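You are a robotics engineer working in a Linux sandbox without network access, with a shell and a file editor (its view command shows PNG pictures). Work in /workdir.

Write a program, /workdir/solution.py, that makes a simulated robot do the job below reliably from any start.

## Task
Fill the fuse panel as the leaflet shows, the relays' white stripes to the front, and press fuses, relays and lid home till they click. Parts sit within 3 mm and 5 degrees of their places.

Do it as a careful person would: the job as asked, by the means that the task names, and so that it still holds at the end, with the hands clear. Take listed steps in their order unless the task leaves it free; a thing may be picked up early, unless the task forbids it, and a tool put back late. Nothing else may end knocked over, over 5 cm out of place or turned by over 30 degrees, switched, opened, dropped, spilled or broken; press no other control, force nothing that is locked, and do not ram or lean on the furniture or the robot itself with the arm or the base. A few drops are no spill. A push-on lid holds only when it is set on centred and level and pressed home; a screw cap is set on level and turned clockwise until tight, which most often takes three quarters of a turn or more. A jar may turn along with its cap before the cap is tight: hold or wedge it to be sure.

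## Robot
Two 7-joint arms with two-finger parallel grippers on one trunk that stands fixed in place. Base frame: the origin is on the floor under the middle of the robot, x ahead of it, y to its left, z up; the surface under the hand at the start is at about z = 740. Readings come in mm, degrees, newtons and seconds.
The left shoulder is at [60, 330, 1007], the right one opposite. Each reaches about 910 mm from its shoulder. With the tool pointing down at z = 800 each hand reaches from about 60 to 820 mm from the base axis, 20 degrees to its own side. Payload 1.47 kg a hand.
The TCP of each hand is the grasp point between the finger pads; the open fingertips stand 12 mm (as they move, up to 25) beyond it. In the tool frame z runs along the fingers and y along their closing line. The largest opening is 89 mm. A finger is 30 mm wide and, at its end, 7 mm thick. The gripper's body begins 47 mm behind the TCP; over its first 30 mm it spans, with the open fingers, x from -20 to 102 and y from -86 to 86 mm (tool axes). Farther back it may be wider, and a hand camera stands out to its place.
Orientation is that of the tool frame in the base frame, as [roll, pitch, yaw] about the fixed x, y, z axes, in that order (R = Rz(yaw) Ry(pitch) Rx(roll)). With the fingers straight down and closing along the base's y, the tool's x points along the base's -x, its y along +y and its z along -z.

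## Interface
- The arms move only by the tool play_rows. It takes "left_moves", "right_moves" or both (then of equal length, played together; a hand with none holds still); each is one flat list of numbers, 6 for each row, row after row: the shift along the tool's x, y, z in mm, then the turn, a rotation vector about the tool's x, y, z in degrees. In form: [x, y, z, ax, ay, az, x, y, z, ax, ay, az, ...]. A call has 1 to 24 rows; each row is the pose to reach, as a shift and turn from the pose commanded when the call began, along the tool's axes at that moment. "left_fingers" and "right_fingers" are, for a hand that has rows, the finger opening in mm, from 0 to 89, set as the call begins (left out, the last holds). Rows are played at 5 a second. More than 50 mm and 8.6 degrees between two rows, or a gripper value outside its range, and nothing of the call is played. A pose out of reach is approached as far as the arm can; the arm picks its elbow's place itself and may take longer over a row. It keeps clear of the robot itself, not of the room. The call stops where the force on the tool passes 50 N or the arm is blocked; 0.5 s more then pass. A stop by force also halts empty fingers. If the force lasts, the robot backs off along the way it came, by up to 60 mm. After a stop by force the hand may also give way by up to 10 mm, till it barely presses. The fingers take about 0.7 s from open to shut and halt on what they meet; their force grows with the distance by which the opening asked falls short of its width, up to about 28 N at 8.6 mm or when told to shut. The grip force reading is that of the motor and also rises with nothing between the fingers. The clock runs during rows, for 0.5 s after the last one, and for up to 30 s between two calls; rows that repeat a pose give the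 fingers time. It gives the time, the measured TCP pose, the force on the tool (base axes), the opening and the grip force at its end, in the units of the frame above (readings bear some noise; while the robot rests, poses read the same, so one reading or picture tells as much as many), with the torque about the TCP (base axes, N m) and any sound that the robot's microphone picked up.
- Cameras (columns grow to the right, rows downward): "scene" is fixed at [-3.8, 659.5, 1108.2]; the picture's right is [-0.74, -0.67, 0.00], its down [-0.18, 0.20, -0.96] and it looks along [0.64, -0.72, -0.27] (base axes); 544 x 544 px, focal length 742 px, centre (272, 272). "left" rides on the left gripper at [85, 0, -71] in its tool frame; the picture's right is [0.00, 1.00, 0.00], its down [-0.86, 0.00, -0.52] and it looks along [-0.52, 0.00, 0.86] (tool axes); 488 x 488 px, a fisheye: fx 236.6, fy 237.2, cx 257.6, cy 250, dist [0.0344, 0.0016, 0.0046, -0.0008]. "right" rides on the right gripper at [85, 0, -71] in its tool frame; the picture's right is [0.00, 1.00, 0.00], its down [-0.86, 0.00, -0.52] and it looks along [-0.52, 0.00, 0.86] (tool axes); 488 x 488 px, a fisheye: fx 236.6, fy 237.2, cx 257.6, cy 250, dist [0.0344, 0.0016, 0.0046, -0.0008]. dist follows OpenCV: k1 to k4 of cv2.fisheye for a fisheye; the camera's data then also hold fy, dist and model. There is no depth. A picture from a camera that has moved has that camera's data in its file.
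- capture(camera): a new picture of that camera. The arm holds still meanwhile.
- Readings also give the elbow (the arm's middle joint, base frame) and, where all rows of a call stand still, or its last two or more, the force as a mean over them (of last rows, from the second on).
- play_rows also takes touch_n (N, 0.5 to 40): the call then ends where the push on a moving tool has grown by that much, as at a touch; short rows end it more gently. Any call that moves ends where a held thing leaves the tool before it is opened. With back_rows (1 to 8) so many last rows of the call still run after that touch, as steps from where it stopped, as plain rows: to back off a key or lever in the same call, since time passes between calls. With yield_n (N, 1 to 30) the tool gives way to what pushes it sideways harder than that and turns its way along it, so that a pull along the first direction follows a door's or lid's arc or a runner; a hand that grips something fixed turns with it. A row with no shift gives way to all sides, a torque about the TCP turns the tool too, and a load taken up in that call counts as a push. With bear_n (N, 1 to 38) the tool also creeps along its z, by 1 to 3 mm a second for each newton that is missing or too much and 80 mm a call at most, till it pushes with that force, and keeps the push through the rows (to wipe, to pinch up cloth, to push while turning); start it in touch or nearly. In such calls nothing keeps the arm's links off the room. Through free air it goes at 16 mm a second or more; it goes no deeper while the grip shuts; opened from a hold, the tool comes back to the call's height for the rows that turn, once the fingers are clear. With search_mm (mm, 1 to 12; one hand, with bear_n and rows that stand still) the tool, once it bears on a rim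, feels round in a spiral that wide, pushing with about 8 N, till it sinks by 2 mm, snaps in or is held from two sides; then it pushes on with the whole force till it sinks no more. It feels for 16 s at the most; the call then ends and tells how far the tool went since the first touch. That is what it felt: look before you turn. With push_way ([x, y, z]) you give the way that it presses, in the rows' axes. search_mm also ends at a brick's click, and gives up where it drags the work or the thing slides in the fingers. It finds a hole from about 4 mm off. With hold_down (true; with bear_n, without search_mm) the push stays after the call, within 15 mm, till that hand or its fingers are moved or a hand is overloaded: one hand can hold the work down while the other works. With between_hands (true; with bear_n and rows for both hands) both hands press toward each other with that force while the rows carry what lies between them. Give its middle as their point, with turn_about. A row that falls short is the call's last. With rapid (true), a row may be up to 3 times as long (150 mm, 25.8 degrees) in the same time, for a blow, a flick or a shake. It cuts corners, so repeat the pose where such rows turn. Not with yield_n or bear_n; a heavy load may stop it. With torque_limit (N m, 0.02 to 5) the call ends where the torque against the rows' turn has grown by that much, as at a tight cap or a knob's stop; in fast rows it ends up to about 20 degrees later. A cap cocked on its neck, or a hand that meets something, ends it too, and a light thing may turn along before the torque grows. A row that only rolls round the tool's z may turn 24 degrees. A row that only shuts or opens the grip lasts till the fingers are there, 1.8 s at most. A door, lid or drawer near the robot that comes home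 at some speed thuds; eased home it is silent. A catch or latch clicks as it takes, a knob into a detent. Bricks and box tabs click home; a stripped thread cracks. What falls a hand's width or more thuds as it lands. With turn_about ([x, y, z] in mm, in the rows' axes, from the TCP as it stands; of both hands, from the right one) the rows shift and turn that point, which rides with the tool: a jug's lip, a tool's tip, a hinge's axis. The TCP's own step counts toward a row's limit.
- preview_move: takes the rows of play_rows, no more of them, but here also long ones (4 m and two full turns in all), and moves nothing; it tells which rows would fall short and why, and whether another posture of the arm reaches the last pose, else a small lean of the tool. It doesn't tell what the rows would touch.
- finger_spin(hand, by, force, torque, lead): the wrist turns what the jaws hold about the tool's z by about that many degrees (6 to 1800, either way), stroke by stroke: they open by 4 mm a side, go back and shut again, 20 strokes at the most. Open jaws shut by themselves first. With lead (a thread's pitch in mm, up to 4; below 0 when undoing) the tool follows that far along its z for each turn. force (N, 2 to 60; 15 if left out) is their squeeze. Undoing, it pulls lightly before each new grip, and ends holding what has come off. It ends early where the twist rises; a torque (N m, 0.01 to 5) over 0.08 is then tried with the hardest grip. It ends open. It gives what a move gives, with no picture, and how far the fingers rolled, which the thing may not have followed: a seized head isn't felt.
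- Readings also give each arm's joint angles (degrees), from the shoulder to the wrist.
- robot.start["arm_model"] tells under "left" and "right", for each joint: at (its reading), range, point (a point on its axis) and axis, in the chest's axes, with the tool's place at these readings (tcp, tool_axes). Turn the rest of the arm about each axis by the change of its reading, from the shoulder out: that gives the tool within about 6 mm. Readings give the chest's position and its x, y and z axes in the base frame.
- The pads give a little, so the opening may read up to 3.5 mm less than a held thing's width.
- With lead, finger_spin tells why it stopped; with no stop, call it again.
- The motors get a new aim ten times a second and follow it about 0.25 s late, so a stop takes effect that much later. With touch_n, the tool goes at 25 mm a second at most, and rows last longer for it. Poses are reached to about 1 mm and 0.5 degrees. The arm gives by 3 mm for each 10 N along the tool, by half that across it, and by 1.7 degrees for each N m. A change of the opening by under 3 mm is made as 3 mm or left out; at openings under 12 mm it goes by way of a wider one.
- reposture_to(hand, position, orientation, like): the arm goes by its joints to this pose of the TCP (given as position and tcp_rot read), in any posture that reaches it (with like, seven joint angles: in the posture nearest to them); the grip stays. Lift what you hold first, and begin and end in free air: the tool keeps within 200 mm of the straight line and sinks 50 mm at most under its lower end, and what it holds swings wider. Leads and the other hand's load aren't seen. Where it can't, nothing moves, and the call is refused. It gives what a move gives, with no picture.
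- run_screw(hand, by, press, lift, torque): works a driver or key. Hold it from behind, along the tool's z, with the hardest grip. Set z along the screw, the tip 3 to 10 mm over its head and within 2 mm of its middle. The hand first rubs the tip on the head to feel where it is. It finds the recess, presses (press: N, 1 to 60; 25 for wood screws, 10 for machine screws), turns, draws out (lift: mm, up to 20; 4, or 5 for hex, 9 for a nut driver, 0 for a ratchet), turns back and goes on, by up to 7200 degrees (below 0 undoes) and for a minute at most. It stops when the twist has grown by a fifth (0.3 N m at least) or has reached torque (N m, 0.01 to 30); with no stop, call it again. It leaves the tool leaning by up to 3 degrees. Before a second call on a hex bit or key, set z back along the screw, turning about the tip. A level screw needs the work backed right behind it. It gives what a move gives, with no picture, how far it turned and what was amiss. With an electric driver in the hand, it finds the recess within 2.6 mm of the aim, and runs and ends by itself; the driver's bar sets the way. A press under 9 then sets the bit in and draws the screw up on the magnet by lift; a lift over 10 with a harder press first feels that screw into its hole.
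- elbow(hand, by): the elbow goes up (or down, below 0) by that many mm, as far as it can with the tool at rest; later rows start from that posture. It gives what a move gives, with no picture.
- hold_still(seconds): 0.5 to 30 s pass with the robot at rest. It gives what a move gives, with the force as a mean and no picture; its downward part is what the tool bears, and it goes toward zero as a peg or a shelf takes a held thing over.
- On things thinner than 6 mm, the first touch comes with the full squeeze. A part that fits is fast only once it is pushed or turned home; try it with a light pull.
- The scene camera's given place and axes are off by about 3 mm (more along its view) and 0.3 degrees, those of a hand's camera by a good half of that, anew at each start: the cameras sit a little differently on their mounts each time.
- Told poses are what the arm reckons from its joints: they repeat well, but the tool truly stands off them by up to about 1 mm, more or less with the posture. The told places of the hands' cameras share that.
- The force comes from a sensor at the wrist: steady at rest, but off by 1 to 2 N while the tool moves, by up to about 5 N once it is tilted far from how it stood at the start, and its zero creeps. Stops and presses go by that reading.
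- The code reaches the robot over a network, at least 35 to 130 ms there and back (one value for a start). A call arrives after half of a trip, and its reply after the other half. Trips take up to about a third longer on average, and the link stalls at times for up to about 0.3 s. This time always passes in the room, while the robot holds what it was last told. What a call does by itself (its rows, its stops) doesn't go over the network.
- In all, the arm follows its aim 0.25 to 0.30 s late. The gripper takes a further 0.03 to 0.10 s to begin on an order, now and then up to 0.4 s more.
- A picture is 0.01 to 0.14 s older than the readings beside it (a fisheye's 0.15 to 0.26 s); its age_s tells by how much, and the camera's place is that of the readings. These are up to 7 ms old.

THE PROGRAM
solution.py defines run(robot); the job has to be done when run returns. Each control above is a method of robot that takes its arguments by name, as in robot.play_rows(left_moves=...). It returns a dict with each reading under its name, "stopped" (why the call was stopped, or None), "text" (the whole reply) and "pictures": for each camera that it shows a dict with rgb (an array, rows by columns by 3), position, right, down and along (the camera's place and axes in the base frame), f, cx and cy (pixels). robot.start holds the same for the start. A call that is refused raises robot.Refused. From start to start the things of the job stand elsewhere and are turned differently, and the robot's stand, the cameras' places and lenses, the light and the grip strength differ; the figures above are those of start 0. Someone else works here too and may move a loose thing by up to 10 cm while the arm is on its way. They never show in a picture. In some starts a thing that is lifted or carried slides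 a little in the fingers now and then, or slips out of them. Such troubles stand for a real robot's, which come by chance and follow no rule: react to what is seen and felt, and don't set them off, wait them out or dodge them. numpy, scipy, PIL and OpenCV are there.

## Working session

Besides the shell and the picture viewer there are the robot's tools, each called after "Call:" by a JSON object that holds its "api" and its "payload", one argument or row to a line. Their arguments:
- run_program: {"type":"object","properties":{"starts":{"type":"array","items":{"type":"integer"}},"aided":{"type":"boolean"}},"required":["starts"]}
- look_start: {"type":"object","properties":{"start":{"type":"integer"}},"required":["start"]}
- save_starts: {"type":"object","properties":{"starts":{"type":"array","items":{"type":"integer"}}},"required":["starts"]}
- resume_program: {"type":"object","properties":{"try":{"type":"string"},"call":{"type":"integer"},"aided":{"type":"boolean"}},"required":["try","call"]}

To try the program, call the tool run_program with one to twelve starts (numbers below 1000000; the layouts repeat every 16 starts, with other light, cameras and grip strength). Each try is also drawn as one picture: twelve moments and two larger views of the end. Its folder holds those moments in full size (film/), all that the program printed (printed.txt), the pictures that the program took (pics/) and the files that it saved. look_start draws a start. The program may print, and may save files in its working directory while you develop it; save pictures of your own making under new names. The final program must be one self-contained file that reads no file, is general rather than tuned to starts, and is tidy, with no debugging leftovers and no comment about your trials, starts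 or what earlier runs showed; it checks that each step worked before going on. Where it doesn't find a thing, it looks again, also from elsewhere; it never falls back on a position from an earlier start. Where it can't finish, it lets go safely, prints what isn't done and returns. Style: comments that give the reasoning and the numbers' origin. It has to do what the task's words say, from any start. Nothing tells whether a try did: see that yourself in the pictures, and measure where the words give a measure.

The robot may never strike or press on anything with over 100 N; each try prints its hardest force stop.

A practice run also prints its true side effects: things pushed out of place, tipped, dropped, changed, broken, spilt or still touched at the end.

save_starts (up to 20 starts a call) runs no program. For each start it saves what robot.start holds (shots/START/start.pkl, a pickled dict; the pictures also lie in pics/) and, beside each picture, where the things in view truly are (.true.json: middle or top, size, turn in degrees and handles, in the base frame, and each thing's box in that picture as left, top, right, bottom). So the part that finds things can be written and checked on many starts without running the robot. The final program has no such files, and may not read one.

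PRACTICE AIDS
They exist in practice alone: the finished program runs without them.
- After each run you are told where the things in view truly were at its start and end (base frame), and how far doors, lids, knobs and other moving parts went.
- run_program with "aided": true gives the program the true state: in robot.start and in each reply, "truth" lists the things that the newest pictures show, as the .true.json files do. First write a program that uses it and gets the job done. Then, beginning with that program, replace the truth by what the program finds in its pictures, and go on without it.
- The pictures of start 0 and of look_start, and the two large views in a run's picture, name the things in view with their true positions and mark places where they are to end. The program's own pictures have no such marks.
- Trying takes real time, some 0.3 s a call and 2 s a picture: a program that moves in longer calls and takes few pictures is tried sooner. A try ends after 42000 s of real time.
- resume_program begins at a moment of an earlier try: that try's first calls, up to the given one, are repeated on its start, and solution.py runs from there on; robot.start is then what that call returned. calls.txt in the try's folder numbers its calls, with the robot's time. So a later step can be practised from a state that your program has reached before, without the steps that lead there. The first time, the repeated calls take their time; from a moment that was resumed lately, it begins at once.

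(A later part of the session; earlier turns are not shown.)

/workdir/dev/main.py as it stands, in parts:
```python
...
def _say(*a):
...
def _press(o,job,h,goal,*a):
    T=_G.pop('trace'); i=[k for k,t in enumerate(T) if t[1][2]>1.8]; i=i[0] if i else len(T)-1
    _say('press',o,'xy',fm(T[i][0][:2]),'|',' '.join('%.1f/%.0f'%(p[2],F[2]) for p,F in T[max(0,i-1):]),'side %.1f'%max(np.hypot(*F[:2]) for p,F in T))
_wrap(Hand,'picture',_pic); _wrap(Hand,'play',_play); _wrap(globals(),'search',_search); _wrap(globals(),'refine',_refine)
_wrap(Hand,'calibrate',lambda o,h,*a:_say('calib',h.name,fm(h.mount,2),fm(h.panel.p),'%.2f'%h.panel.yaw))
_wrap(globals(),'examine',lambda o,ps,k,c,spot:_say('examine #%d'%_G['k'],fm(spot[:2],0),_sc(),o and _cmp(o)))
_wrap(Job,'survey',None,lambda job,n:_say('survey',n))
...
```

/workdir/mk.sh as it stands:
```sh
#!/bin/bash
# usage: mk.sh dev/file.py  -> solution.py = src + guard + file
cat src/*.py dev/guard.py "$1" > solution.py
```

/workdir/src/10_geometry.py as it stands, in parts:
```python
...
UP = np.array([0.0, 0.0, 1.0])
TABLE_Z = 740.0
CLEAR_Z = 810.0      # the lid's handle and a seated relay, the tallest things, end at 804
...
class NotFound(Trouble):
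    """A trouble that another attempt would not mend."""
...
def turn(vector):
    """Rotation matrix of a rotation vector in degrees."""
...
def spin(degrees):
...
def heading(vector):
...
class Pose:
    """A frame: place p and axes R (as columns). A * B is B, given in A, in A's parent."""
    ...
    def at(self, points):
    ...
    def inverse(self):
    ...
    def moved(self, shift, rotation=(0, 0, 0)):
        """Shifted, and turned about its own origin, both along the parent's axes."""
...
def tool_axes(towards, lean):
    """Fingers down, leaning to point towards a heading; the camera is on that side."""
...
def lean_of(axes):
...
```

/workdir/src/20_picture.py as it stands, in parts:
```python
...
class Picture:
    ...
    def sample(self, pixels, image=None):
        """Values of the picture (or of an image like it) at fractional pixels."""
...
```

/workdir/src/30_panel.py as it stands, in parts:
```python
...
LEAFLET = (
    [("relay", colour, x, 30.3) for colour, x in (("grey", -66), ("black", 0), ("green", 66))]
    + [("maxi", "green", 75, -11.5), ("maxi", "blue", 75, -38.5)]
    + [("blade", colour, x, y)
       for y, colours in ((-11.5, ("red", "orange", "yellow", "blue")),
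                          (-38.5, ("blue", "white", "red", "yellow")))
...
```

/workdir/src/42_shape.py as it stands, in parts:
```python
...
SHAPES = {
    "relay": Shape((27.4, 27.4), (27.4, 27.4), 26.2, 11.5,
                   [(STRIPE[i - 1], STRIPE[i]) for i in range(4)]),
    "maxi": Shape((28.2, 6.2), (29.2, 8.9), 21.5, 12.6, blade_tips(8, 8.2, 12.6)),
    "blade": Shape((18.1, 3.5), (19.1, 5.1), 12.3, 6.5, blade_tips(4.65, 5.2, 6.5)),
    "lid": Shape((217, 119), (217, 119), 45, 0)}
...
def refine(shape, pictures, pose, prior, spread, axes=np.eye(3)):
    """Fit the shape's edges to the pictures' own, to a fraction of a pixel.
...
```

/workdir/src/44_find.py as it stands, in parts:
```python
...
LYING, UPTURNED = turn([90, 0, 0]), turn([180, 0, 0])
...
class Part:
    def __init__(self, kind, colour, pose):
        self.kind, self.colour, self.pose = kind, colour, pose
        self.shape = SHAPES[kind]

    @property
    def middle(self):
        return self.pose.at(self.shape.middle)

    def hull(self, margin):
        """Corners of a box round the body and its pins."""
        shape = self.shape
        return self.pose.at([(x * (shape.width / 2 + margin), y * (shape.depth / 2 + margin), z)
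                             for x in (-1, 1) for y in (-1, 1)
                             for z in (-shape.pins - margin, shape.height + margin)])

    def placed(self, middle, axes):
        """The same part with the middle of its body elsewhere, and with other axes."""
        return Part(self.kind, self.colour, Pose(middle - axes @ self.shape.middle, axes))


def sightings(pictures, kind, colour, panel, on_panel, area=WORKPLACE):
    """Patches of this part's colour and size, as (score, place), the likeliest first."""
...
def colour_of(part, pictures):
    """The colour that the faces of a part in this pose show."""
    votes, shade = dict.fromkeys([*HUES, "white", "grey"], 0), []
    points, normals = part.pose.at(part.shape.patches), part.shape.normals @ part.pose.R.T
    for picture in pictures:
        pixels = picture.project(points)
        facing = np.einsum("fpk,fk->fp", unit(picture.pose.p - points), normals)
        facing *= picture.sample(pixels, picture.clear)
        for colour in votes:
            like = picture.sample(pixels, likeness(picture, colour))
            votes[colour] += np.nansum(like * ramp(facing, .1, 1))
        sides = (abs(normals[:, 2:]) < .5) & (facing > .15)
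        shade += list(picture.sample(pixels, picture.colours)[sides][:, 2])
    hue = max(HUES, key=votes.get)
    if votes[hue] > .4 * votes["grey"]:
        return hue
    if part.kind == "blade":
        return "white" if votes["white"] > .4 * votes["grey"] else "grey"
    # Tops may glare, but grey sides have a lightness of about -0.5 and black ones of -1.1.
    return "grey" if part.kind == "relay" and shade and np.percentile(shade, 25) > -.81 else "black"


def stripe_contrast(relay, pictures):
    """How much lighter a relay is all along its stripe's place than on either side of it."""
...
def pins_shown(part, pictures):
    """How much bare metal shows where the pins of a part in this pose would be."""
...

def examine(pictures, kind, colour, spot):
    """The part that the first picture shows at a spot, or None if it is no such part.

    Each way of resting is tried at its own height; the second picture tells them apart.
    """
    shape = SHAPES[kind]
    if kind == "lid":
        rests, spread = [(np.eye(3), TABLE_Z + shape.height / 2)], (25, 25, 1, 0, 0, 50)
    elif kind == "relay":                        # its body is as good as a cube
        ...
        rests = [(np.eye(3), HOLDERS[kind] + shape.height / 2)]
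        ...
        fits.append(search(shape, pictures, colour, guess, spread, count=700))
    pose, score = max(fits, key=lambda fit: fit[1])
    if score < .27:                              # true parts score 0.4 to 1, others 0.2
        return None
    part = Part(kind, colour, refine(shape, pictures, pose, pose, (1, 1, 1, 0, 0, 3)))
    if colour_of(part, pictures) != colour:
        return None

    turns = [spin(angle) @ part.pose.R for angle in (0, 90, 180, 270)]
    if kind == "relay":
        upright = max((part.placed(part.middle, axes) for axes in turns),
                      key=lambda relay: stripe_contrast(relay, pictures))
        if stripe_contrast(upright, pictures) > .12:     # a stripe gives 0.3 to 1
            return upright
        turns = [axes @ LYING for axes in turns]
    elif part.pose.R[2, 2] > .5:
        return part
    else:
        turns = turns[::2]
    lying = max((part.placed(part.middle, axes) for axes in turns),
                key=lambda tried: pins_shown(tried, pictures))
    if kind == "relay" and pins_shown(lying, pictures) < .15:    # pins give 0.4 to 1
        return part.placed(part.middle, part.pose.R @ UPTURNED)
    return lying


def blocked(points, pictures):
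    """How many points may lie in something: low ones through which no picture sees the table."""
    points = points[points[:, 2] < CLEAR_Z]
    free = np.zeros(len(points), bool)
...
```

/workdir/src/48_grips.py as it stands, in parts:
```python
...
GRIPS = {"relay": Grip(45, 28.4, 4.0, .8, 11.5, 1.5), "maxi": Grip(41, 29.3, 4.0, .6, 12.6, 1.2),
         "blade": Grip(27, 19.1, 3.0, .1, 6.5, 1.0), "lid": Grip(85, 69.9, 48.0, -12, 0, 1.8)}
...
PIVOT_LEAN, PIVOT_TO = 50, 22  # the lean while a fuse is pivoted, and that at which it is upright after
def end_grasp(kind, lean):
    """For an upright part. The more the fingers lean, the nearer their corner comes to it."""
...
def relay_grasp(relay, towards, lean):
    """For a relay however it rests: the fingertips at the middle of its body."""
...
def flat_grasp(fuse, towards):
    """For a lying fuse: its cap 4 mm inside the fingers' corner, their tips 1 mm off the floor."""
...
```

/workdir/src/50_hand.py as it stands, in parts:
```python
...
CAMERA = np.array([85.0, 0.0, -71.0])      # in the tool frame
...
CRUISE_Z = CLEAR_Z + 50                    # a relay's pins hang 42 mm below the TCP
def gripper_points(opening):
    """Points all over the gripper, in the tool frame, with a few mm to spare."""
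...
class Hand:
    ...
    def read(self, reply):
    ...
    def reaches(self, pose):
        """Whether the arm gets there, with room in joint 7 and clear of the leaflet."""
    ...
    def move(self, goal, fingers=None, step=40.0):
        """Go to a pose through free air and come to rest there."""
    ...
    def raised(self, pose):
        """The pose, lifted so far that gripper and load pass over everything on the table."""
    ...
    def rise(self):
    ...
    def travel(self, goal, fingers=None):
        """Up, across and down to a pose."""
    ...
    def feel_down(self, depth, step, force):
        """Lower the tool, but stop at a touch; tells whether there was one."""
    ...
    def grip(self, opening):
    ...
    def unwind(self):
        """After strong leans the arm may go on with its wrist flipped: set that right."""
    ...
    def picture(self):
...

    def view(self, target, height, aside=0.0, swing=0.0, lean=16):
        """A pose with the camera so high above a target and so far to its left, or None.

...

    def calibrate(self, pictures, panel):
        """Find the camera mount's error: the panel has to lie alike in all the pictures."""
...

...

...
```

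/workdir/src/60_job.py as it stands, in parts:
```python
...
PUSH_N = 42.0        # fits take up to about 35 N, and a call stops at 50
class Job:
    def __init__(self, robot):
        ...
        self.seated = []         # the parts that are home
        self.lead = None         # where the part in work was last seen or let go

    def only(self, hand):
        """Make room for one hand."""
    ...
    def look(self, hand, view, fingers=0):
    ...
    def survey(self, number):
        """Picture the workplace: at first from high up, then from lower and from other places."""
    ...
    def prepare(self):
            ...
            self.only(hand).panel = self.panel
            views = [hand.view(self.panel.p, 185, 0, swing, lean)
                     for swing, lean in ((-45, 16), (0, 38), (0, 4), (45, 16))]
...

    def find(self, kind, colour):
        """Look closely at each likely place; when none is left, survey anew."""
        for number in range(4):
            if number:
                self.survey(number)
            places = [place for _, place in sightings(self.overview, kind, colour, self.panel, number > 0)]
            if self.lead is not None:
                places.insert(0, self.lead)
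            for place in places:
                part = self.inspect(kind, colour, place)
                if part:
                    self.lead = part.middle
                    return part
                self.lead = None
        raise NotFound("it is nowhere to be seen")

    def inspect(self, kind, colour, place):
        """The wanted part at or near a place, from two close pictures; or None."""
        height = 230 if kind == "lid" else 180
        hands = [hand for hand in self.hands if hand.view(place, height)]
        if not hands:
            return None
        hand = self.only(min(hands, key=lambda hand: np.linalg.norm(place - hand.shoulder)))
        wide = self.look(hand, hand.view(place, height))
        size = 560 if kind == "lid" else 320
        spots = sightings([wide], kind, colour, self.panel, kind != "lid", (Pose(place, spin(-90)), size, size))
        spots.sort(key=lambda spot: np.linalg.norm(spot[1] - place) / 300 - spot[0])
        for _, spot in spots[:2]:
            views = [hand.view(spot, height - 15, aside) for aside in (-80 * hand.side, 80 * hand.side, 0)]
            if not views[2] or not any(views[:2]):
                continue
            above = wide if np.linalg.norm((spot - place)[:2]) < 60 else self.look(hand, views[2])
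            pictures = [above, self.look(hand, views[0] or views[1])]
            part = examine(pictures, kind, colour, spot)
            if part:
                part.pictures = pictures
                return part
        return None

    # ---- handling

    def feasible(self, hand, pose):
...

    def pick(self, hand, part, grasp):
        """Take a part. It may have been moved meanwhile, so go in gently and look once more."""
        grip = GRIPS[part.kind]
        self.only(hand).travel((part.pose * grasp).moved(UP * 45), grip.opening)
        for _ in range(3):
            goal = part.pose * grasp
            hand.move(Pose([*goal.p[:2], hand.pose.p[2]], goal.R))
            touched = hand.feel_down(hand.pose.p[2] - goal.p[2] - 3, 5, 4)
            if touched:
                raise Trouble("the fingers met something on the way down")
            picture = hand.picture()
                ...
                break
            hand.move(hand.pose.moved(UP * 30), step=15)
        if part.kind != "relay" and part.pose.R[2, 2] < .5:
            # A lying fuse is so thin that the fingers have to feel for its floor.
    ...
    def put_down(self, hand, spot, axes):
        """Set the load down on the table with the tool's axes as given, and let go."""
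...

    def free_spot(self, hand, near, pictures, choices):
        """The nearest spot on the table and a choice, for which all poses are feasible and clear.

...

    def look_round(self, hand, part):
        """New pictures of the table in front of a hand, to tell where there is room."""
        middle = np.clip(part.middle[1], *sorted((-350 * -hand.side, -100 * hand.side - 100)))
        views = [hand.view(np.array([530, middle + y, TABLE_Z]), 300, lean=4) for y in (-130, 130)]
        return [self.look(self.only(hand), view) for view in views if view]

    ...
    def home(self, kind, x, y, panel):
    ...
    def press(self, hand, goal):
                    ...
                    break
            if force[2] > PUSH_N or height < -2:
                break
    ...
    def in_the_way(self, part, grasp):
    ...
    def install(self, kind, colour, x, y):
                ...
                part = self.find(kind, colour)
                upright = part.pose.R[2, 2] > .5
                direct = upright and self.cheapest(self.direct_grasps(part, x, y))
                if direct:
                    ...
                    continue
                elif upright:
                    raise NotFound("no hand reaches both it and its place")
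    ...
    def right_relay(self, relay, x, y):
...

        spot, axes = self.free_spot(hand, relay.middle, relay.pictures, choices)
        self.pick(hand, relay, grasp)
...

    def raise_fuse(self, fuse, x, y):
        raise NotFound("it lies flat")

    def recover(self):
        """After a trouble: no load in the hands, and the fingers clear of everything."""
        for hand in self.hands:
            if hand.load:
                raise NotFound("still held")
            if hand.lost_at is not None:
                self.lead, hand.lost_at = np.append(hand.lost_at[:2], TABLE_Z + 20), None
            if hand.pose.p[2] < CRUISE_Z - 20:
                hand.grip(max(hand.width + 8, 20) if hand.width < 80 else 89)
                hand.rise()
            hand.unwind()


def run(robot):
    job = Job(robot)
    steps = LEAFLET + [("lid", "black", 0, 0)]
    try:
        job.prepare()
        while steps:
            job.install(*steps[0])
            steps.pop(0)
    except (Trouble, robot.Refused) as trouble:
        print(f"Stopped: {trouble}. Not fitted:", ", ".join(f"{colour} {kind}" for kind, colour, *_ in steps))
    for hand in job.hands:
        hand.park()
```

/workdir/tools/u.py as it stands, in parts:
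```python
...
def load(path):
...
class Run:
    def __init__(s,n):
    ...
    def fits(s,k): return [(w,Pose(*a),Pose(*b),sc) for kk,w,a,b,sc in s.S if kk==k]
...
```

View /workdir/view/a.png

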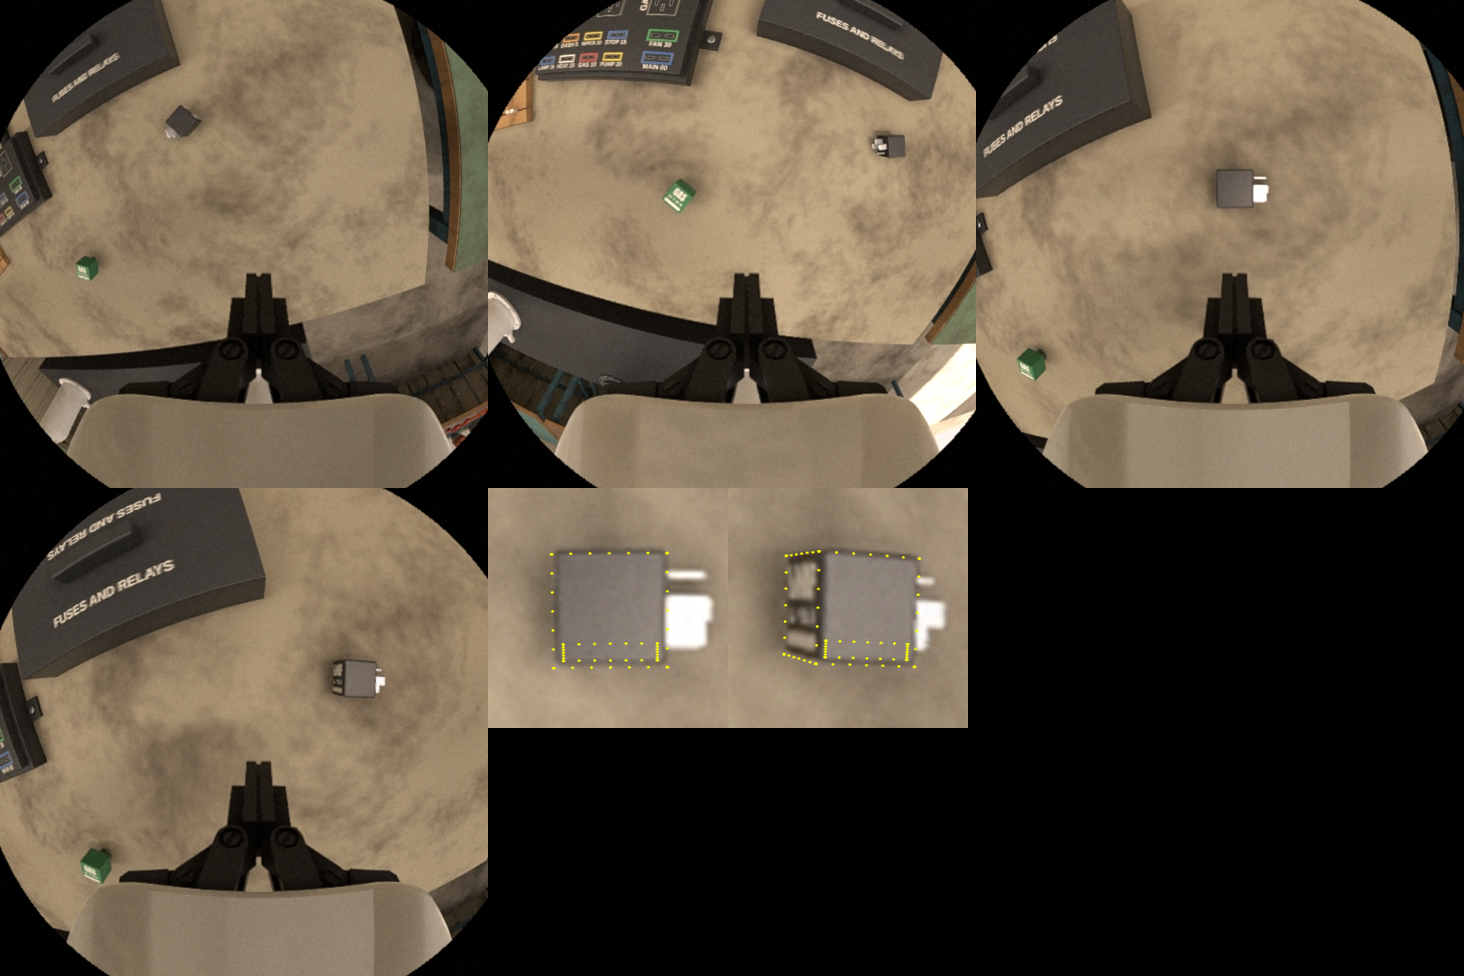

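```bash
cd /workdir; python3 - <<'E'
s=open('src/44_find.py').read()
s=s.replace('''        sides = (abs(normals[:, 2:]) < .5) & (facing > .15)
        shade += list(picture.sample(pixels, picture.colours)[sides][:, 2])
''','''        # Level faces may glare, and the top is lettered: only plain, upright sides tell the shade.
        plain = (abs(normals[:4, 2:]) < .5) & (facing[:4] > .15)
        shade += list(picture.sample(pixels[:4], picture.colours)[plain][:, 2])
''')
s=s.replace('''    # Tops may glare, but grey sides have a lightness of about -0.5 and black ones of -1.1.
    return "grey" if part.kind == "relay" and shade and np.percentile(shade, 25) > -.81 else "black"
''','''    # Grey sides have a lightness of -0.3 to -0.6, black ones of -1 to -1.3.
    return "grey" if part.kind == "relay" and shade and np.median(shade) > -.78 else "black"
''')
s=s.replace('def examine(pictures, kind, colour, spot):','def examine(pictures, kind, colour, spot, panel):')
a=s.index("    pose, score = max(fits, key"); b=s.index("def blocked")
s=s[:a]+'''    pose, score = max(fits, key=lambda fit: fit[1])
    part = Part(kind, colour, refine(shape, pictures, pose, pose, (1, 1, 1, 0, 0, 3)))
    x, y, z = panel.inverse().at(part.middle)
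    # True parts score 0.4 to 1; so does a corner of the panel, but other things 0.3 at most.
    if score < .32 or (abs(x) < 108 and abs(y) < 60 and z < 0):
        return None
    if kind == "relay" or not part.upright:
        part = which_way_round(part, pictures)
    return part if colour_of(part, pictures) == colour else None


def which_way_round(part, pictures):
    """An outline leaves open where stripe and pins are: look for them."""
    turns = [spin(angle) @ part.pose.R for angle in (0, 90, 180, 270)]
    if part.kind == "relay":
        upright = max((part.placed(part.middle, axes) for axes in turns),
                      key=lambda relay: stripe_contrast(relay, pictures))
        if stripe_contrast(upright, pictures) > .12:     # a stripe gives 0.3 to 1, a plain face 0
            return upright
    options = [axes @ LYING for axes in turns] if part.kind == "relay" else turns[::2]
    lying = max((part.placed(part.middle, axes) for axes in options),
                key=lambda tried: pins_shown(tried, pictures))
    if part.kind == "relay" and pins_shown(lying, pictures) < .2:    # pins give 0.4 to 1
        return part.placed(part.middle, part.pose.R @ UPTURNED)
    return lying


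'''+s[b:]
s=s.replace('''    def hull(self''','''    @property
    def upright(self):
        return self.pose.R[2, 2] > .5

    def hull(self''')
s=s.replace('''    def __init__(self, kind, colour, pose):
        self.kind, self.colour, self.pose = kind, colour, pose
''','''    def __init__(self, kind, colour, pose, pictures=()):
        self.kind, self.colour, self.pose = kind, colour, pose
        self.pictures = list(pictures)           # of it and its surroundings
''')
s=s.replace("Pose(middle - axes @ self.shape.middle, axes))","Pose(middle - axes @ self.shape.middle, axes), self.pictures)")
s=s.replace("refine(shape, pictures, pose, pose, (1, 1, 1, 0, 0, 3)))","refine(shape, pictures, pose, pose, (1, 1, 1, 0, 0, 3)), pictures)")
open('src/44_find.py','w').write(s)

s=open('src/50_hand.py').read()
a=s.index("    def view("); b=s.index("    def calibrate")
s=s[:a]+'''    def view(self, target, height, aside=0, beyond=0, swing=0, lean=16):
        """A pose with the camera so far above a target, to its left and beyond it; or None.

        The fingers hide what lies more than 27 degrees behind the tool's axis, so where the
        arm needs a greater lean to get there, the camera looks from the near side.
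        """
        towards = heading(target - self.shoulder) + swing
        for tried in sorted(range(0, 57, 4), key=lambda angle: abs(angle - lean)):
            axes = tool_axes(towards, tried)
            ahead = min(beyond, height * np.tan(np.radians(20 - tried)))
            pose = Pose(target + spin(towards) @ [ahead, aside, height] - axes @ CAMERA, axes)
            pose = pose.moved(UP * max(0, CLEAR_Z + 32 - pose.p[2]))
            if self.reaches(pose):
                return pose
        return None

'''+s[b:]
open('src/50_hand.py','w').write(s)

s=open('src/60_job.py').read()
s=s.replace("hand.view(self.panel.p, 185, 0, swing, lean)","hand.view(self.panel.p, 185, swing=swing, lean=lean)")
a=s.index("    def find("); b=s.index("    # ---- handling")
s=s[:a]+'''    def find(self, kind, colour):
        """Look closely at each likely place; when none is left, survey anew."""
        for number in range(4):
            if number:
                self.survey(number)
            places = [place for _, place in sightings(self.overview, kind, colour, self.panel, number > 0)]
            if self.lead is not None:
                places.insert(0, self.lead)
            for place in places:
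                for part in self.inspect(kind, colour, place):
                    # What could not be taken twice is perhaps something else: it has to wait.
                    if sum(np.linalg.norm(part.middle - spot) < 8 for spot in self.tried) < 2 + number:
                        self.lead = part.middle
                        self.tried.append(part.middle)
                        return part
        raise NotFound("it is nowhere to be seen")

    def inspect(self, kind, colour, place):
        """Yield what parts of this sort lie at or near a place, each seen from several sides."""
        height, size = (230, 560) if kind == "lid" else (180, 320)
        hands = [hand for hand in self.hands if hand.view(place, height)]
        if not hands:
            return
        hand = self.only(min(hands, key=lambda hand: np.linalg.norm(place - hand.shoulder)))
        wide = self.look(hand, hand.view(place, height))
        spots = sightings([wide], kind, colour, self.panel, kind != "lid", (Pose(place, spin(-90)), size, size))
        spots.sort(key=lambda spot: np.linalg.norm(spot[1] - place) / 300 - spot[0])
        for _, spot in spots[:2]:
            above = hand.view(spot, height)
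            beside = hand.view(spot, height - 15, 80 * hand.side) or hand.view(spot, height - 15, -80 * hand.side)
            if not above or not beside:
                continue
            pictures = [wide if np.linalg.norm((spot - place)[:2]) < 50 else self.look(hand, above)]
            pictures.append(self.look(hand, beside))
            if kind == "relay":                  # a third side, in case the second is the lettered one
                near = np.linalg.norm((spot - hand.shoulder)[:2]) < 560
                pictures.append(self.look(hand, hand.view(spot, height - 15, 0, 70 if near else -90, 0,
                                                          0 if near else 16) or above))
            part = examine(pictures, kind, colour, spot, self.panel)
            if part:
                yield part

'''+s[b:]
s=s.replace("        self.lead = None         # where","        self.tried = []          # where it was found at each attempt\n        self.lead = None         # where")
s=s.replace('''        self.lead = None
        for _ in range(12):''','''        self.lead, self.tried = None, []
        for _ in range(12):''')
s=s.replace("self.only(hand).travel((part.pose * grasp).moved(UP * 45), grip.opening)","self.only(hand).travel(hand.raised(part.pose * grasp), grip.opening)")
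s=s.replace('''            hand.move(Pose([*goal.p[:2], hand.pose.p[2]], goal.R))
            touched = hand.feel_down(hand.pose.p[2] - goal.p[2] - 3, 5, 4)
            if touched:
''','''            if hand.feel_down(hand.pose.p[2] - goal.p[2] - 3, 5, 4):
''')
s=s.replace("            hand.move(hand.pose.moved(UP * 30), step=15)\n","            hand.move(hand.pose.moved(UP * 35), step=15)\n            hand.move((part.pose * grasp).moved(UP * 38))\n")
s=s.replace('if part.kind != "relay" and part.pose.R[2, 2] < .5:','if part.kind != "relay" and not part.upright:')
s=s.replace('''                upright = part.pose.R[2, 2] > .5
                direct = upright and''','''                direct = part.upright and''').replace("elif upright:","elif part.upright:")
s=s.replace("if force[2] > PUSH_N or height < -2:","if force[2] > PUSH_N or height < -min(grip.floor, 4) + .3:")
s=s.replace("        middle = np.clip(part.middle[1], *sorted((-350 * -hand.side, -100 * hand.side - 100)))\n","        middle = np.clip(part.middle[1], -350, 120)\n")
a=s.index("    def raise_fuse"); b=s.index("def run(")
s=s[:a]+'''    def raise_fuse(self, fuse, x, y):
        """Take a lying fuse and pivot it upright in the fingers; gives the hand, if it got so far.

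        No lean of the tool turns it by a full quarter with the fingers clear of the panel. So
        its blades are drawn over the back edge of a seated relay, and it turns between the pads.
        """
        towards, opening = heading(fuse.pose.R[:, 2]), GRIPS[fuse.kind].opening
        socket = self.home(fuse.kind, x, y, self.panel)
        able = [hand for hand in self.hands if self.feasible(hand, socket * end_grasp(fuse.kind, PIVOT_TO))]
        grasp = flat_grasp(fuse, towards)
        takers = [hand for hand in able if self.feasible(hand, fuse.pose * grasp)]
        if not takers:
            self.shift_fuse(fuse, able)
            return None
        hand = min(takers, key=lambda hand: np.linalg.norm(fuse.middle - hand.shoulder))
        self.pick(hand, fuse, grasp)

        shape, axes = fuse.shape, tool_axes(self.panel.yaw + 90, PIVOT_LEAN)
        cap = hand.load.pose.at(UP * (shape.height - 1.5))
        length = shape.height + shape.pins - 1.2
        relay = SHAPES["relay"]
        edge = self.home("relay", *LEAFLET[1][2:], hand.panel) * Pose([0, relay.depth / 2, relay.height])
        before, after = np.radians([90 - PIVOT_LEAN, PIVOT_LEAN - PIVOT_TO])
        low = length * np.cos(before) - 5
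        way = [(length * np.sin(before) + 4, low), (2, low + .15 * length),
               (-length * np.sin(after) - 3, length * np.cos(after) - .5)]
        poses = [Pose(edge.at([0, back, up]) - axes @ cap, axes) for back, up in way]
        hand.travel(poses[0])
        for pose in poses[1:]:
            hand.move(pose, step=3)
        hand.rise()
        upright = turn([0, PIVOT_TO - 90, 0]) @ hand.load.pose.R
        hand.load.pose = Pose(cap - upright @ (UP * (shape.height - 1.5)), upright)
        return hand

    def shift_fuse(self, fuse, able):
        """Lay a lying fuse down anew, so that one of these hands can take it from its cap's side."""
        grasps = [(hand, flat_grasp(fuse, heading(fuse.pose.R[:, 2]) + angle))
                  for hand in self.hands for angle in (0, 180)]
        grasps = [(hand, grasp) for hand, grasp in grasps if self.feasible(hand, fuse.pose * grasp)]
        if not grasps:
            raise NotFound("no hand reaches it")
        hand, grasp = min(grasps, key=lambda option: np.linalg.norm(fuse.middle - option[0].shoulder))
        opening = GRIPS[fuse.kind].opening

        def choices(spot):
            for towards in range(-120, 121, 30):
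                after = fuse.placed(spot + UP * fuse.shape.depth / 2, spin(towards + 90) @ LYING)
                for taker in able:
                    yield (after.pose * grasp).R, [(hand, after.pose * grasp, opening),
                                                   (taker, after.pose * flat_grasp(after, towards), opening)]

        spot, axes = self.free_spot(fuse.middle, self.look_round(hand, fuse), choices)
        self.pick(hand, fuse, grasp)
        self.put_down(hand, spot, axes)

    def recover(self):
        """After a trouble: no load in the hands, and the fingers clear of everything."""
        for hand in self.hands:
            if hand.load:
                axes = tool_axes(hand.pose.yaw, lean_of(hand.pose.R))
                opening = GRIPS[hand.load.kind].opening
                spot, _ = self.free_spot(hand.pose.p, self.overview, lambda spot: [
                    (axes, [(hand, Pose(spot + 35 * UP, axes), opening)])])
                self.put_down(hand, spot, axes)
            if hand.lost_at is not None:
                self.lead, hand.lost_at = np.append(hand.lost_at[:2], TABLE_Z + 20), None
            elif hand.pose.p[2] < CRUISE_Z - 20:
                hand.grip(min(hand.width + 8, 89))
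            hand.rise()
            hand.unwind()


'''+s[b:]
s=s.replace("def free_spot(self, hand, near, pictures, choices):","def free_spot(self, near, pictures, choices):").replace("self.free_spot(hand, relay.middle","self.free_spot(relay.middle")
open('src/60_job.py','w').write(s)
s=open('dev/main.py').read()
s=s.replace("lambda o,ps,k,c,spot:_say","lambda o,ps,k,c,spot,pn:_say").replace("_say('press',o,","_say('press',bool(o[0]),bool(o[1]),")
open('dev/main.py','w').write(s)
E
cat > tools/v10.py <<'E'
exec(open('tools/u.py').read())
R=Run('028')
class Rb: start=pickle.load(open('shots/0/start.pkl','rb'))
job=Job(Rb); job.panel=Pose(*R.E[20]['panel'])
for h in job.hands: h.panel=job.panel
ps=[R[19],R[20]]; part=examine(ps,'relay','black',np.array([576,-400,760.]),job.panel)
print(part and part.middle)
w,a,b,_=R.fits(20)[-1]; part=which_way_round(Part('relay','black',b,ps+[R[21],R[22]]),ps)
g=relay_grasp(part,heading(part.pose.R[:,2]),-30); h=job.hands[0]; T=part.pose*g
print(T.p,h.reaches(T),h.reaches(h.raised(T)),job.in_the_way(part,g))
X=T.at(gripper_points(45))
for x,l in zip(X,gripper_points(45)):
    if blocked(x[None],part.pictures): print(x,l)
# in-hand kinematics of the pivot
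f=Part('blade','red',Pose([500,0,742.5],spin(90)@LYING)); print(f.pose.R[:,2]); g=flat_grasp(f,0); held=g.inverse(); print(held.at([0,0,10.8]),(tool_axes(0,PIVOT_TO)@turn([0,PIVOT_TO-90,0])@held.R)[:,2],(tool_axes(0,PIVOT_TO)@turn([0,90-PIVOT_TO,0])@held.R)[:,2])
E
python3 tools/v10.py
```

```text
[ 577.17 -403.94  753.84]
[ 581.65 -413.51  772.94] True True 2
[ 647.99 -403.66  804.73] [  0.   -64.5  -36.71]
[ 665.75 -531.54  783.22] [118. -28. -80.]
[ 1. -0.  0.]
[-11.     0.    23.45] [ 0.69 -0.   -0.72] [-0. -0.  1.]
```

```bash
cd /workdir; sed -i 's/upright = turn(\[0, PIVOT_TO - 90, 0\])/upright = turn([0, 90 - PIVOT_TO, 0])/' src/60_job.py; ./mk.sh dev/main.py; python3 -c "import solution"
```

```text
(no output)
```

Call:
{"api": "run_program", "payload": {
  "starts": [0,9],
  "aided": true
}}

```text
start 0: the program crashed; ended at 609 s after 598 calls; force stops 0; side effects: none; picture: runs/029_start0/film.png
truly, at the start (base frame, mm): grey relay middle [468.0, -312.0, 759.0], turned -98.0 degrees; black relay middle [576.0, -398.0, 754.0], turned 116.0 degrees; green relay middle [446.0, -157.0, 759.0], turned -120.0 degrees; green maxi fuse middle [696.0, 168.0, 764.0], turned -122.0 degrees; blue maxi fuse middle [728.0, 219.0, 764.0], turned -122.0 degrees; red blade fuse middle [567.0, 234.0, 757.0], turned -82.0 degrees; orange blade fuse middle [529.0, 182.0, 757.0], turned -82.0 degrees; yellow blade fuse middle [579.0, 143.0, 757.0], turned -82.0 degrees; blue blade fuse middle [517.0, 273.0, 757.0], turned -82.0 degrees; blue blade fuse middle [573.0, 188.0, 757.0], turned -82.0 degrees; white blade fuse middle [536.0, 137.0, 757.0], turned -82.0 degrees; red blade fuse middle [523.0, 228.0, 757.0], turned -82.0 degrees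; yellow blade fuse middle [560.0, 279.0, 757.0], turned -82.0 degrees; panel lid middle [714.0, -313.0, 772.0], turned -92.0 degrees; long fuse holder middle [548.0, 208.0, 747.0], turned -82.0 degrees; short fuse holder middle [712.0, 194.0, 750.0], turned -122.0 degrees
truly, at the end (base frame, mm): grey relay middle [671.0, 36.0, 785.0], turned -90.0 degrees; black relay middle [670.0, -30.0, 784.0], turned -90.0 degrees; green relay middle [453.0, -413.0, 754.0], turned -160.0 degrees; green maxi fuse middle [696.0, 168.0, 764.0], turned -122.0 degrees; blue maxi fuse middle [728.0, 219.0, 764.0], turned -122.0 degrees; red blade fuse middle [567.0, 234.0, 757.0], turned -82.0 degrees; orange blade fuse middle [529.0, 182.0, 757.0], turned -82.0 degrees; yellow blade fuse middle [579.0, 143.0, 757.0], turned -82.0 degrees; blue blade fuse middle [517.0, 273.0, 757.0], turned -82.0 degrees; blue blade fuse middle [573.0, 188.0, 757.0], turned -82.0 degrees; white blade fuse middle [536.0, 137.0, 757.0], turned -82.0 degrees; red blade fuse middle [523.0, 228.0, 757.0], turned -82.0 degrees; yellow blade fuse middle [560.0, 279.0, 757.0], turned -82.0 degrees; panel lid middle [714.0, -313.0, 772.0], turned -92.0 degrees; long fuse holder middle [548.0, 208.0, 747.0], turned -82.0 degrees; short fuse holder middle [712.0, 194.0, 750.0], turned -122.0 degrees
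lse False xy -0.8 0.4 | -5.6/0 16.3/0 side 0.3
[397 436s] press False False xy 0.1 -0.1 | -5.1/-0 16.5/0 side 0.4
[411 448s] press False False xy -0.5 -0.4 | -3.7/0 16.9/0 side 0.5
[426 460s] press False False xy -0.1 0.0 | -5.3/0 17.0/0 side 0.4
[429 463s] measure #51 [0.66] tip moved 0.3 0.2 -0.3 turn 0.2 -0.7 -0.0 at 489.7 -97.0 833.2 yaw -90 tilt 1 | err -0.3 -1.0 -15.8 yaw -90.0 tilt 5
[432 467s]   panel #52 ('0.1 0.4 0.3', np.float64(0.17))
[446 478s] press False False xy 0.2 -0.5 | -4.0/0 16.3/-0 side 0.4
[461 490s] press False False xy 0.1 -0.2 | -4.9/-0 17.0/-0 side 0.3
[475 502s] press False False xy 0.2 -0.5 | -4.3/-0 16.6/-0 side 0.3
[490 514s] press False False xy -0.0 -0.6 | -4.1/0 16.9/0 side 0.3
[504 525s] press False False xy -0.2 -0.2 | -4.1/0 17.0/0 side 0.4
[519 537s] press False False xy -0.7 -0.5 | -5.0/0 16.1/0 side 0.5
[533 548s] press False False xy -0.1 -0.1 | -3.2/0 16.5/-0 side 0.5
[547 560s] press False False xy -0.7 -0.3 | -4.1/0 17.1/0 side 0.2
[562 572s] press False False xy -0.4 0.8 | -4.8/0 16.6/-0 side 0.3
[576 584s] press False False xy 0.3 -0.0 | -3.9/0 16.8/0 side 0.4
[590 595s] press False False xy -0.2 0.0 | -4.0/0 16.5/0 side 0.2
green relay: it does not click into its place
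Stopped: the table is not where it should be set down. Not fitted: green relay, green maxi, blue maxi, red blade, orange blade, yellow blade, blue blade, blue blade, white blade, red blade, yellow blade, black lid
[598 609s] end real 641 pictures 52
Traceback (most recent call last):
  File "solution.py", line 1447, in run
    try: _run(_G['r'])
         ~~~~^^^^^^^^^
  File "solution.py", line 1355, in run
    hand.park()
    ~~~~~~~~~^^
  File "solution.py", line 850, in park
    self.travel(rest)
    ~~~~~~~~~~~^^^^^^
  File "solution.py", line 819, in travel
    self.move(self.raised(goal), fingers, step=30 if self.load else 40)
    ~~~~~~~~~^^^^^^^^^^^^^^^^^^^^^^^^^^^^^^^^^^^^^^^^^^^^^^^^^^^^^^^^^^
  File "solution.py", line 797, in move
    self.play((poses + poses[-1:])[:24], fingers)
    ~~~~~~~~~^^^^^^^^^^^^^^^^^^^^^^^^^^^^^^^^^^^^
  File "solution.py", line 1402, in g
    o=f(*a,**k)
  File "solution.py", line 791, in play
    raise Trouble("it slipped out of the fingers")
<run_path>.Trouble: it slipped out of the fingers

start 9: the program ran to its end; ended at 787 s after 596 calls; force stops 0; side effects: fb relay is still touched; picture: runs/029_start9/film.png
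truly, at the start (base frame, mm): grey relay middle [523.0, -346.0, 754.0], turned 27.0 degrees; black relay middle [608.0, -476.0, 754.0], turned -123.0 degrees; green relay middle [637.0, -342.0, 754.0], turned 85.0 degrees; green maxi fuse middle [742.0, 162.0, 764.0], turned -89.0 degrees; blue maxi fuse middle [740.0, 222.0, 764.0], turned -89.0 degrees; red blade fuse middle [647.0, 152.0, 757.0], turned -121.0 degrees; orange blade fuse middle [585.0, 135.0, 757.0], turned -121.0 degrees; yellow blade fuse middle [599.0, 73.0, 757.0], turned -121.0 degrees; blue blade fuse middle [633.0, 214.0, 757.0], turned -121.0 degrees; blue blade fuse middle [623.0, 112.0, 757.0], turned -121.0 degrees; white blade fuse middle [562.0, 96.0, 757.0], turned -121.0 degrees; red blade fuse middle [609.0, 175.0, 757.0], turned -121.0 degrees; yellow blade fuse middle [671.0, 191.0, 757.0], turned -121.0 degrees; panel lid middle [768.0, -441.0, 772.0], turned -106.0 degrees; long fuse holder middle [616.0, 143.0, 747.0], turned -121.0 degrees; short fuse holder middle [741.0, 192.0, 750.0], turned -89.0 degrees
truly, at the end (base frame, mm): grey relay middle [721.0, -64.0, 785.0], turned -90.0 degrees; black relay middle [721.0, -130.0, 785.0], turned -90.0 degrees; green relay middle [455.0, -380.0, 966.0], turned -90.0 degrees; green maxi fuse middle [742.0, 162.0, 764.0], turned -89.0 degrees; blue maxi fuse middle [740.0, 222.0, 764.0], turned -89.0 degrees; red blade fuse middle [647.0, 152.0, 757.0], turned -121.0 degrees; orange blade fuse middle [585.0, 135.0, 757.0], turned -121.0 degrees; yellow blade fuse middle [599.0, 73.0, 757.0], turned -121.0 degrees; blue blade fuse middle [633.0, 214.0, 757.0], turned -121.0 degrees; blue blade fuse middle [623.0, 112.0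, 757.0], turned -121.0 degrees; white blade fuse middle [562.0, 96.0, 757.0], turned -121.0 degrees; red blade fuse middle [609.0, 175.0, 757.0], turned -121.0 degrees; yellow blade fuse middle [671.0, 191.0, 757.0], turned -121.0 degrees; panel lid middle [768.0, -441.0, 772.0], turned -106.0 degrees; long fuse holder middle [616.0, 143.0, 747.0], turned -121.0 degrees; short fuse holder middle [741.0, 192.0, 750.0], turned -89.0 degrees
4 -0.0 2.0 turn -0.1 -15.8 -0.0 at 538.7 -196.6 831.4 yaw -90 tilt 16 | err -1.3 -0.6 -4.6 yaw -90.0 tilt 0
[440 637s]   panel #90 ('0.8 -0.7 2.3', np.float64(0.21))
[464 658s]    ! right stopped in row 1 (right hand): the arm was blocked; the commanded pose is now the measured one q 6 35 4 106 -32 12 39
[483 674s] press False True xy 0.2 0.3 | 5.6/1 5.9/4 5.7/6 5.7/7 5.7/9 5.7/12 5.7/14 5.7/17 5.7/20 5.5/22 5.5/25 5.5/28 5.4/29 5.4/33 5.4/35 4.6/36 3.3/36 0.7/1 0.7/4 0.7/7 0.7/9 0.6/13 0.6/16 0.6/18 0.6/20 0.5/22 0.6/24 0.6/28 0.5/29 0.4/32 -0.1/34 -1.3/34 -5.0/30 -5.9/12 -5.8/3 -5.8/1 16.8/-0 side 7.1
[486 678s] measure #91 [0.69] tip moved -1.2 -0.0 -5.1 turn -0.0 -11.1 0.0 at 540.2 -197.2 837.1 yaw -90 tilt 11 | err 0.2 -0.2 -9.9 yaw -90.0 tilt 3
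[489 682s]   panel #92 ('0.2 -0.2 1.2', np.float64(0.01))
[516 705s]    ! right stopped in row 1 (right hand): the arm was blocked (hand on something outside); the commanded pose is now the measured one q 30 39 -26 110 -51 -10 68
[533 720s] press False True xy 0.3 -0.4 | 0.1/0 0.1/3 0.1/6 0.1/6 0.0/8 0.0/11 0.0/13 0.0/17 -0.1/19 -0.2/22 -0.3/24 -0.5/28 -0.7/30 -0.7/32 -0.9/35 -0.9/38 -1.0/42 -0.9/3 -0.9/5 -1.0/9 -1.0/12 -1.0/15 -1.1/17 -1.1/20 -1.1/23 -1.2/25 -1.2/29 -1.2/31 -1.3/35 -1.1/37 -1.2/40 -1.2/43 -0.3/8 -0.3/1 16.8/-0 side 4.4
[536 723s] measure #93 [0.72] tip moved 0.7 -0.2 -0.2 turn -0.1 10.2 -0.0 at 537.3 -196.1 839.4 yaw -90 tilt 10 | err -0.7 -0.1 -10.6 yaw -90.0 tilt 6
[539 727s]   panel #94 ('-0.1 -0.3 0.7', np.float64(0.0))
[565 750s]    ! right stopped in row 1 (right hand): the arm was blocked (hand on something outside); the commanded pose is now the measured one q 16 36 -5 107 -18 7 30
[580 762s]    ! right stopped in row 1 (right hand): the arm was blocked (hand on something outside); the commanded pose is now the measured one q 20 36 -10 109 -19 3 32
[588 770s] press False True xy -0.0 0.0 | 0.9/0 0.9/3 0.9/5 0.8/7 0.8/9 0.7/11 0.6/14 0.5/16 0.5/19 0.4/22 0.2/23 0.1/27 -0.0/28 -0.0/32 -0.2/33 -0.1/36 -0.9/37 -0.9/4 -1.0/5 -1.0/8 -1.0/11 -1.1/14 -1.1/16 -1.1/20 -1.1/21 -1.1/24 -1.1/26 -1.3/28 -1.4/31 -1.4/34 -1.4/38 -1.4/38 -1.0/5 -1.0/6 -1.0/9 -1.0/12 -1.1/15 -1.1/17 -1.0/4 0.4/0 16.3/0 side 5.4
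green relay: it does not click into its place
Stopped: the table is not where it should be set down. Not fitted: green relay, green maxi, blue maxi, red blade, orange blade, yellow blade, blue blade, blue blade, white blade, red blade, yellow blade, black lid
[596 787s] end real 755 pictures 94
```

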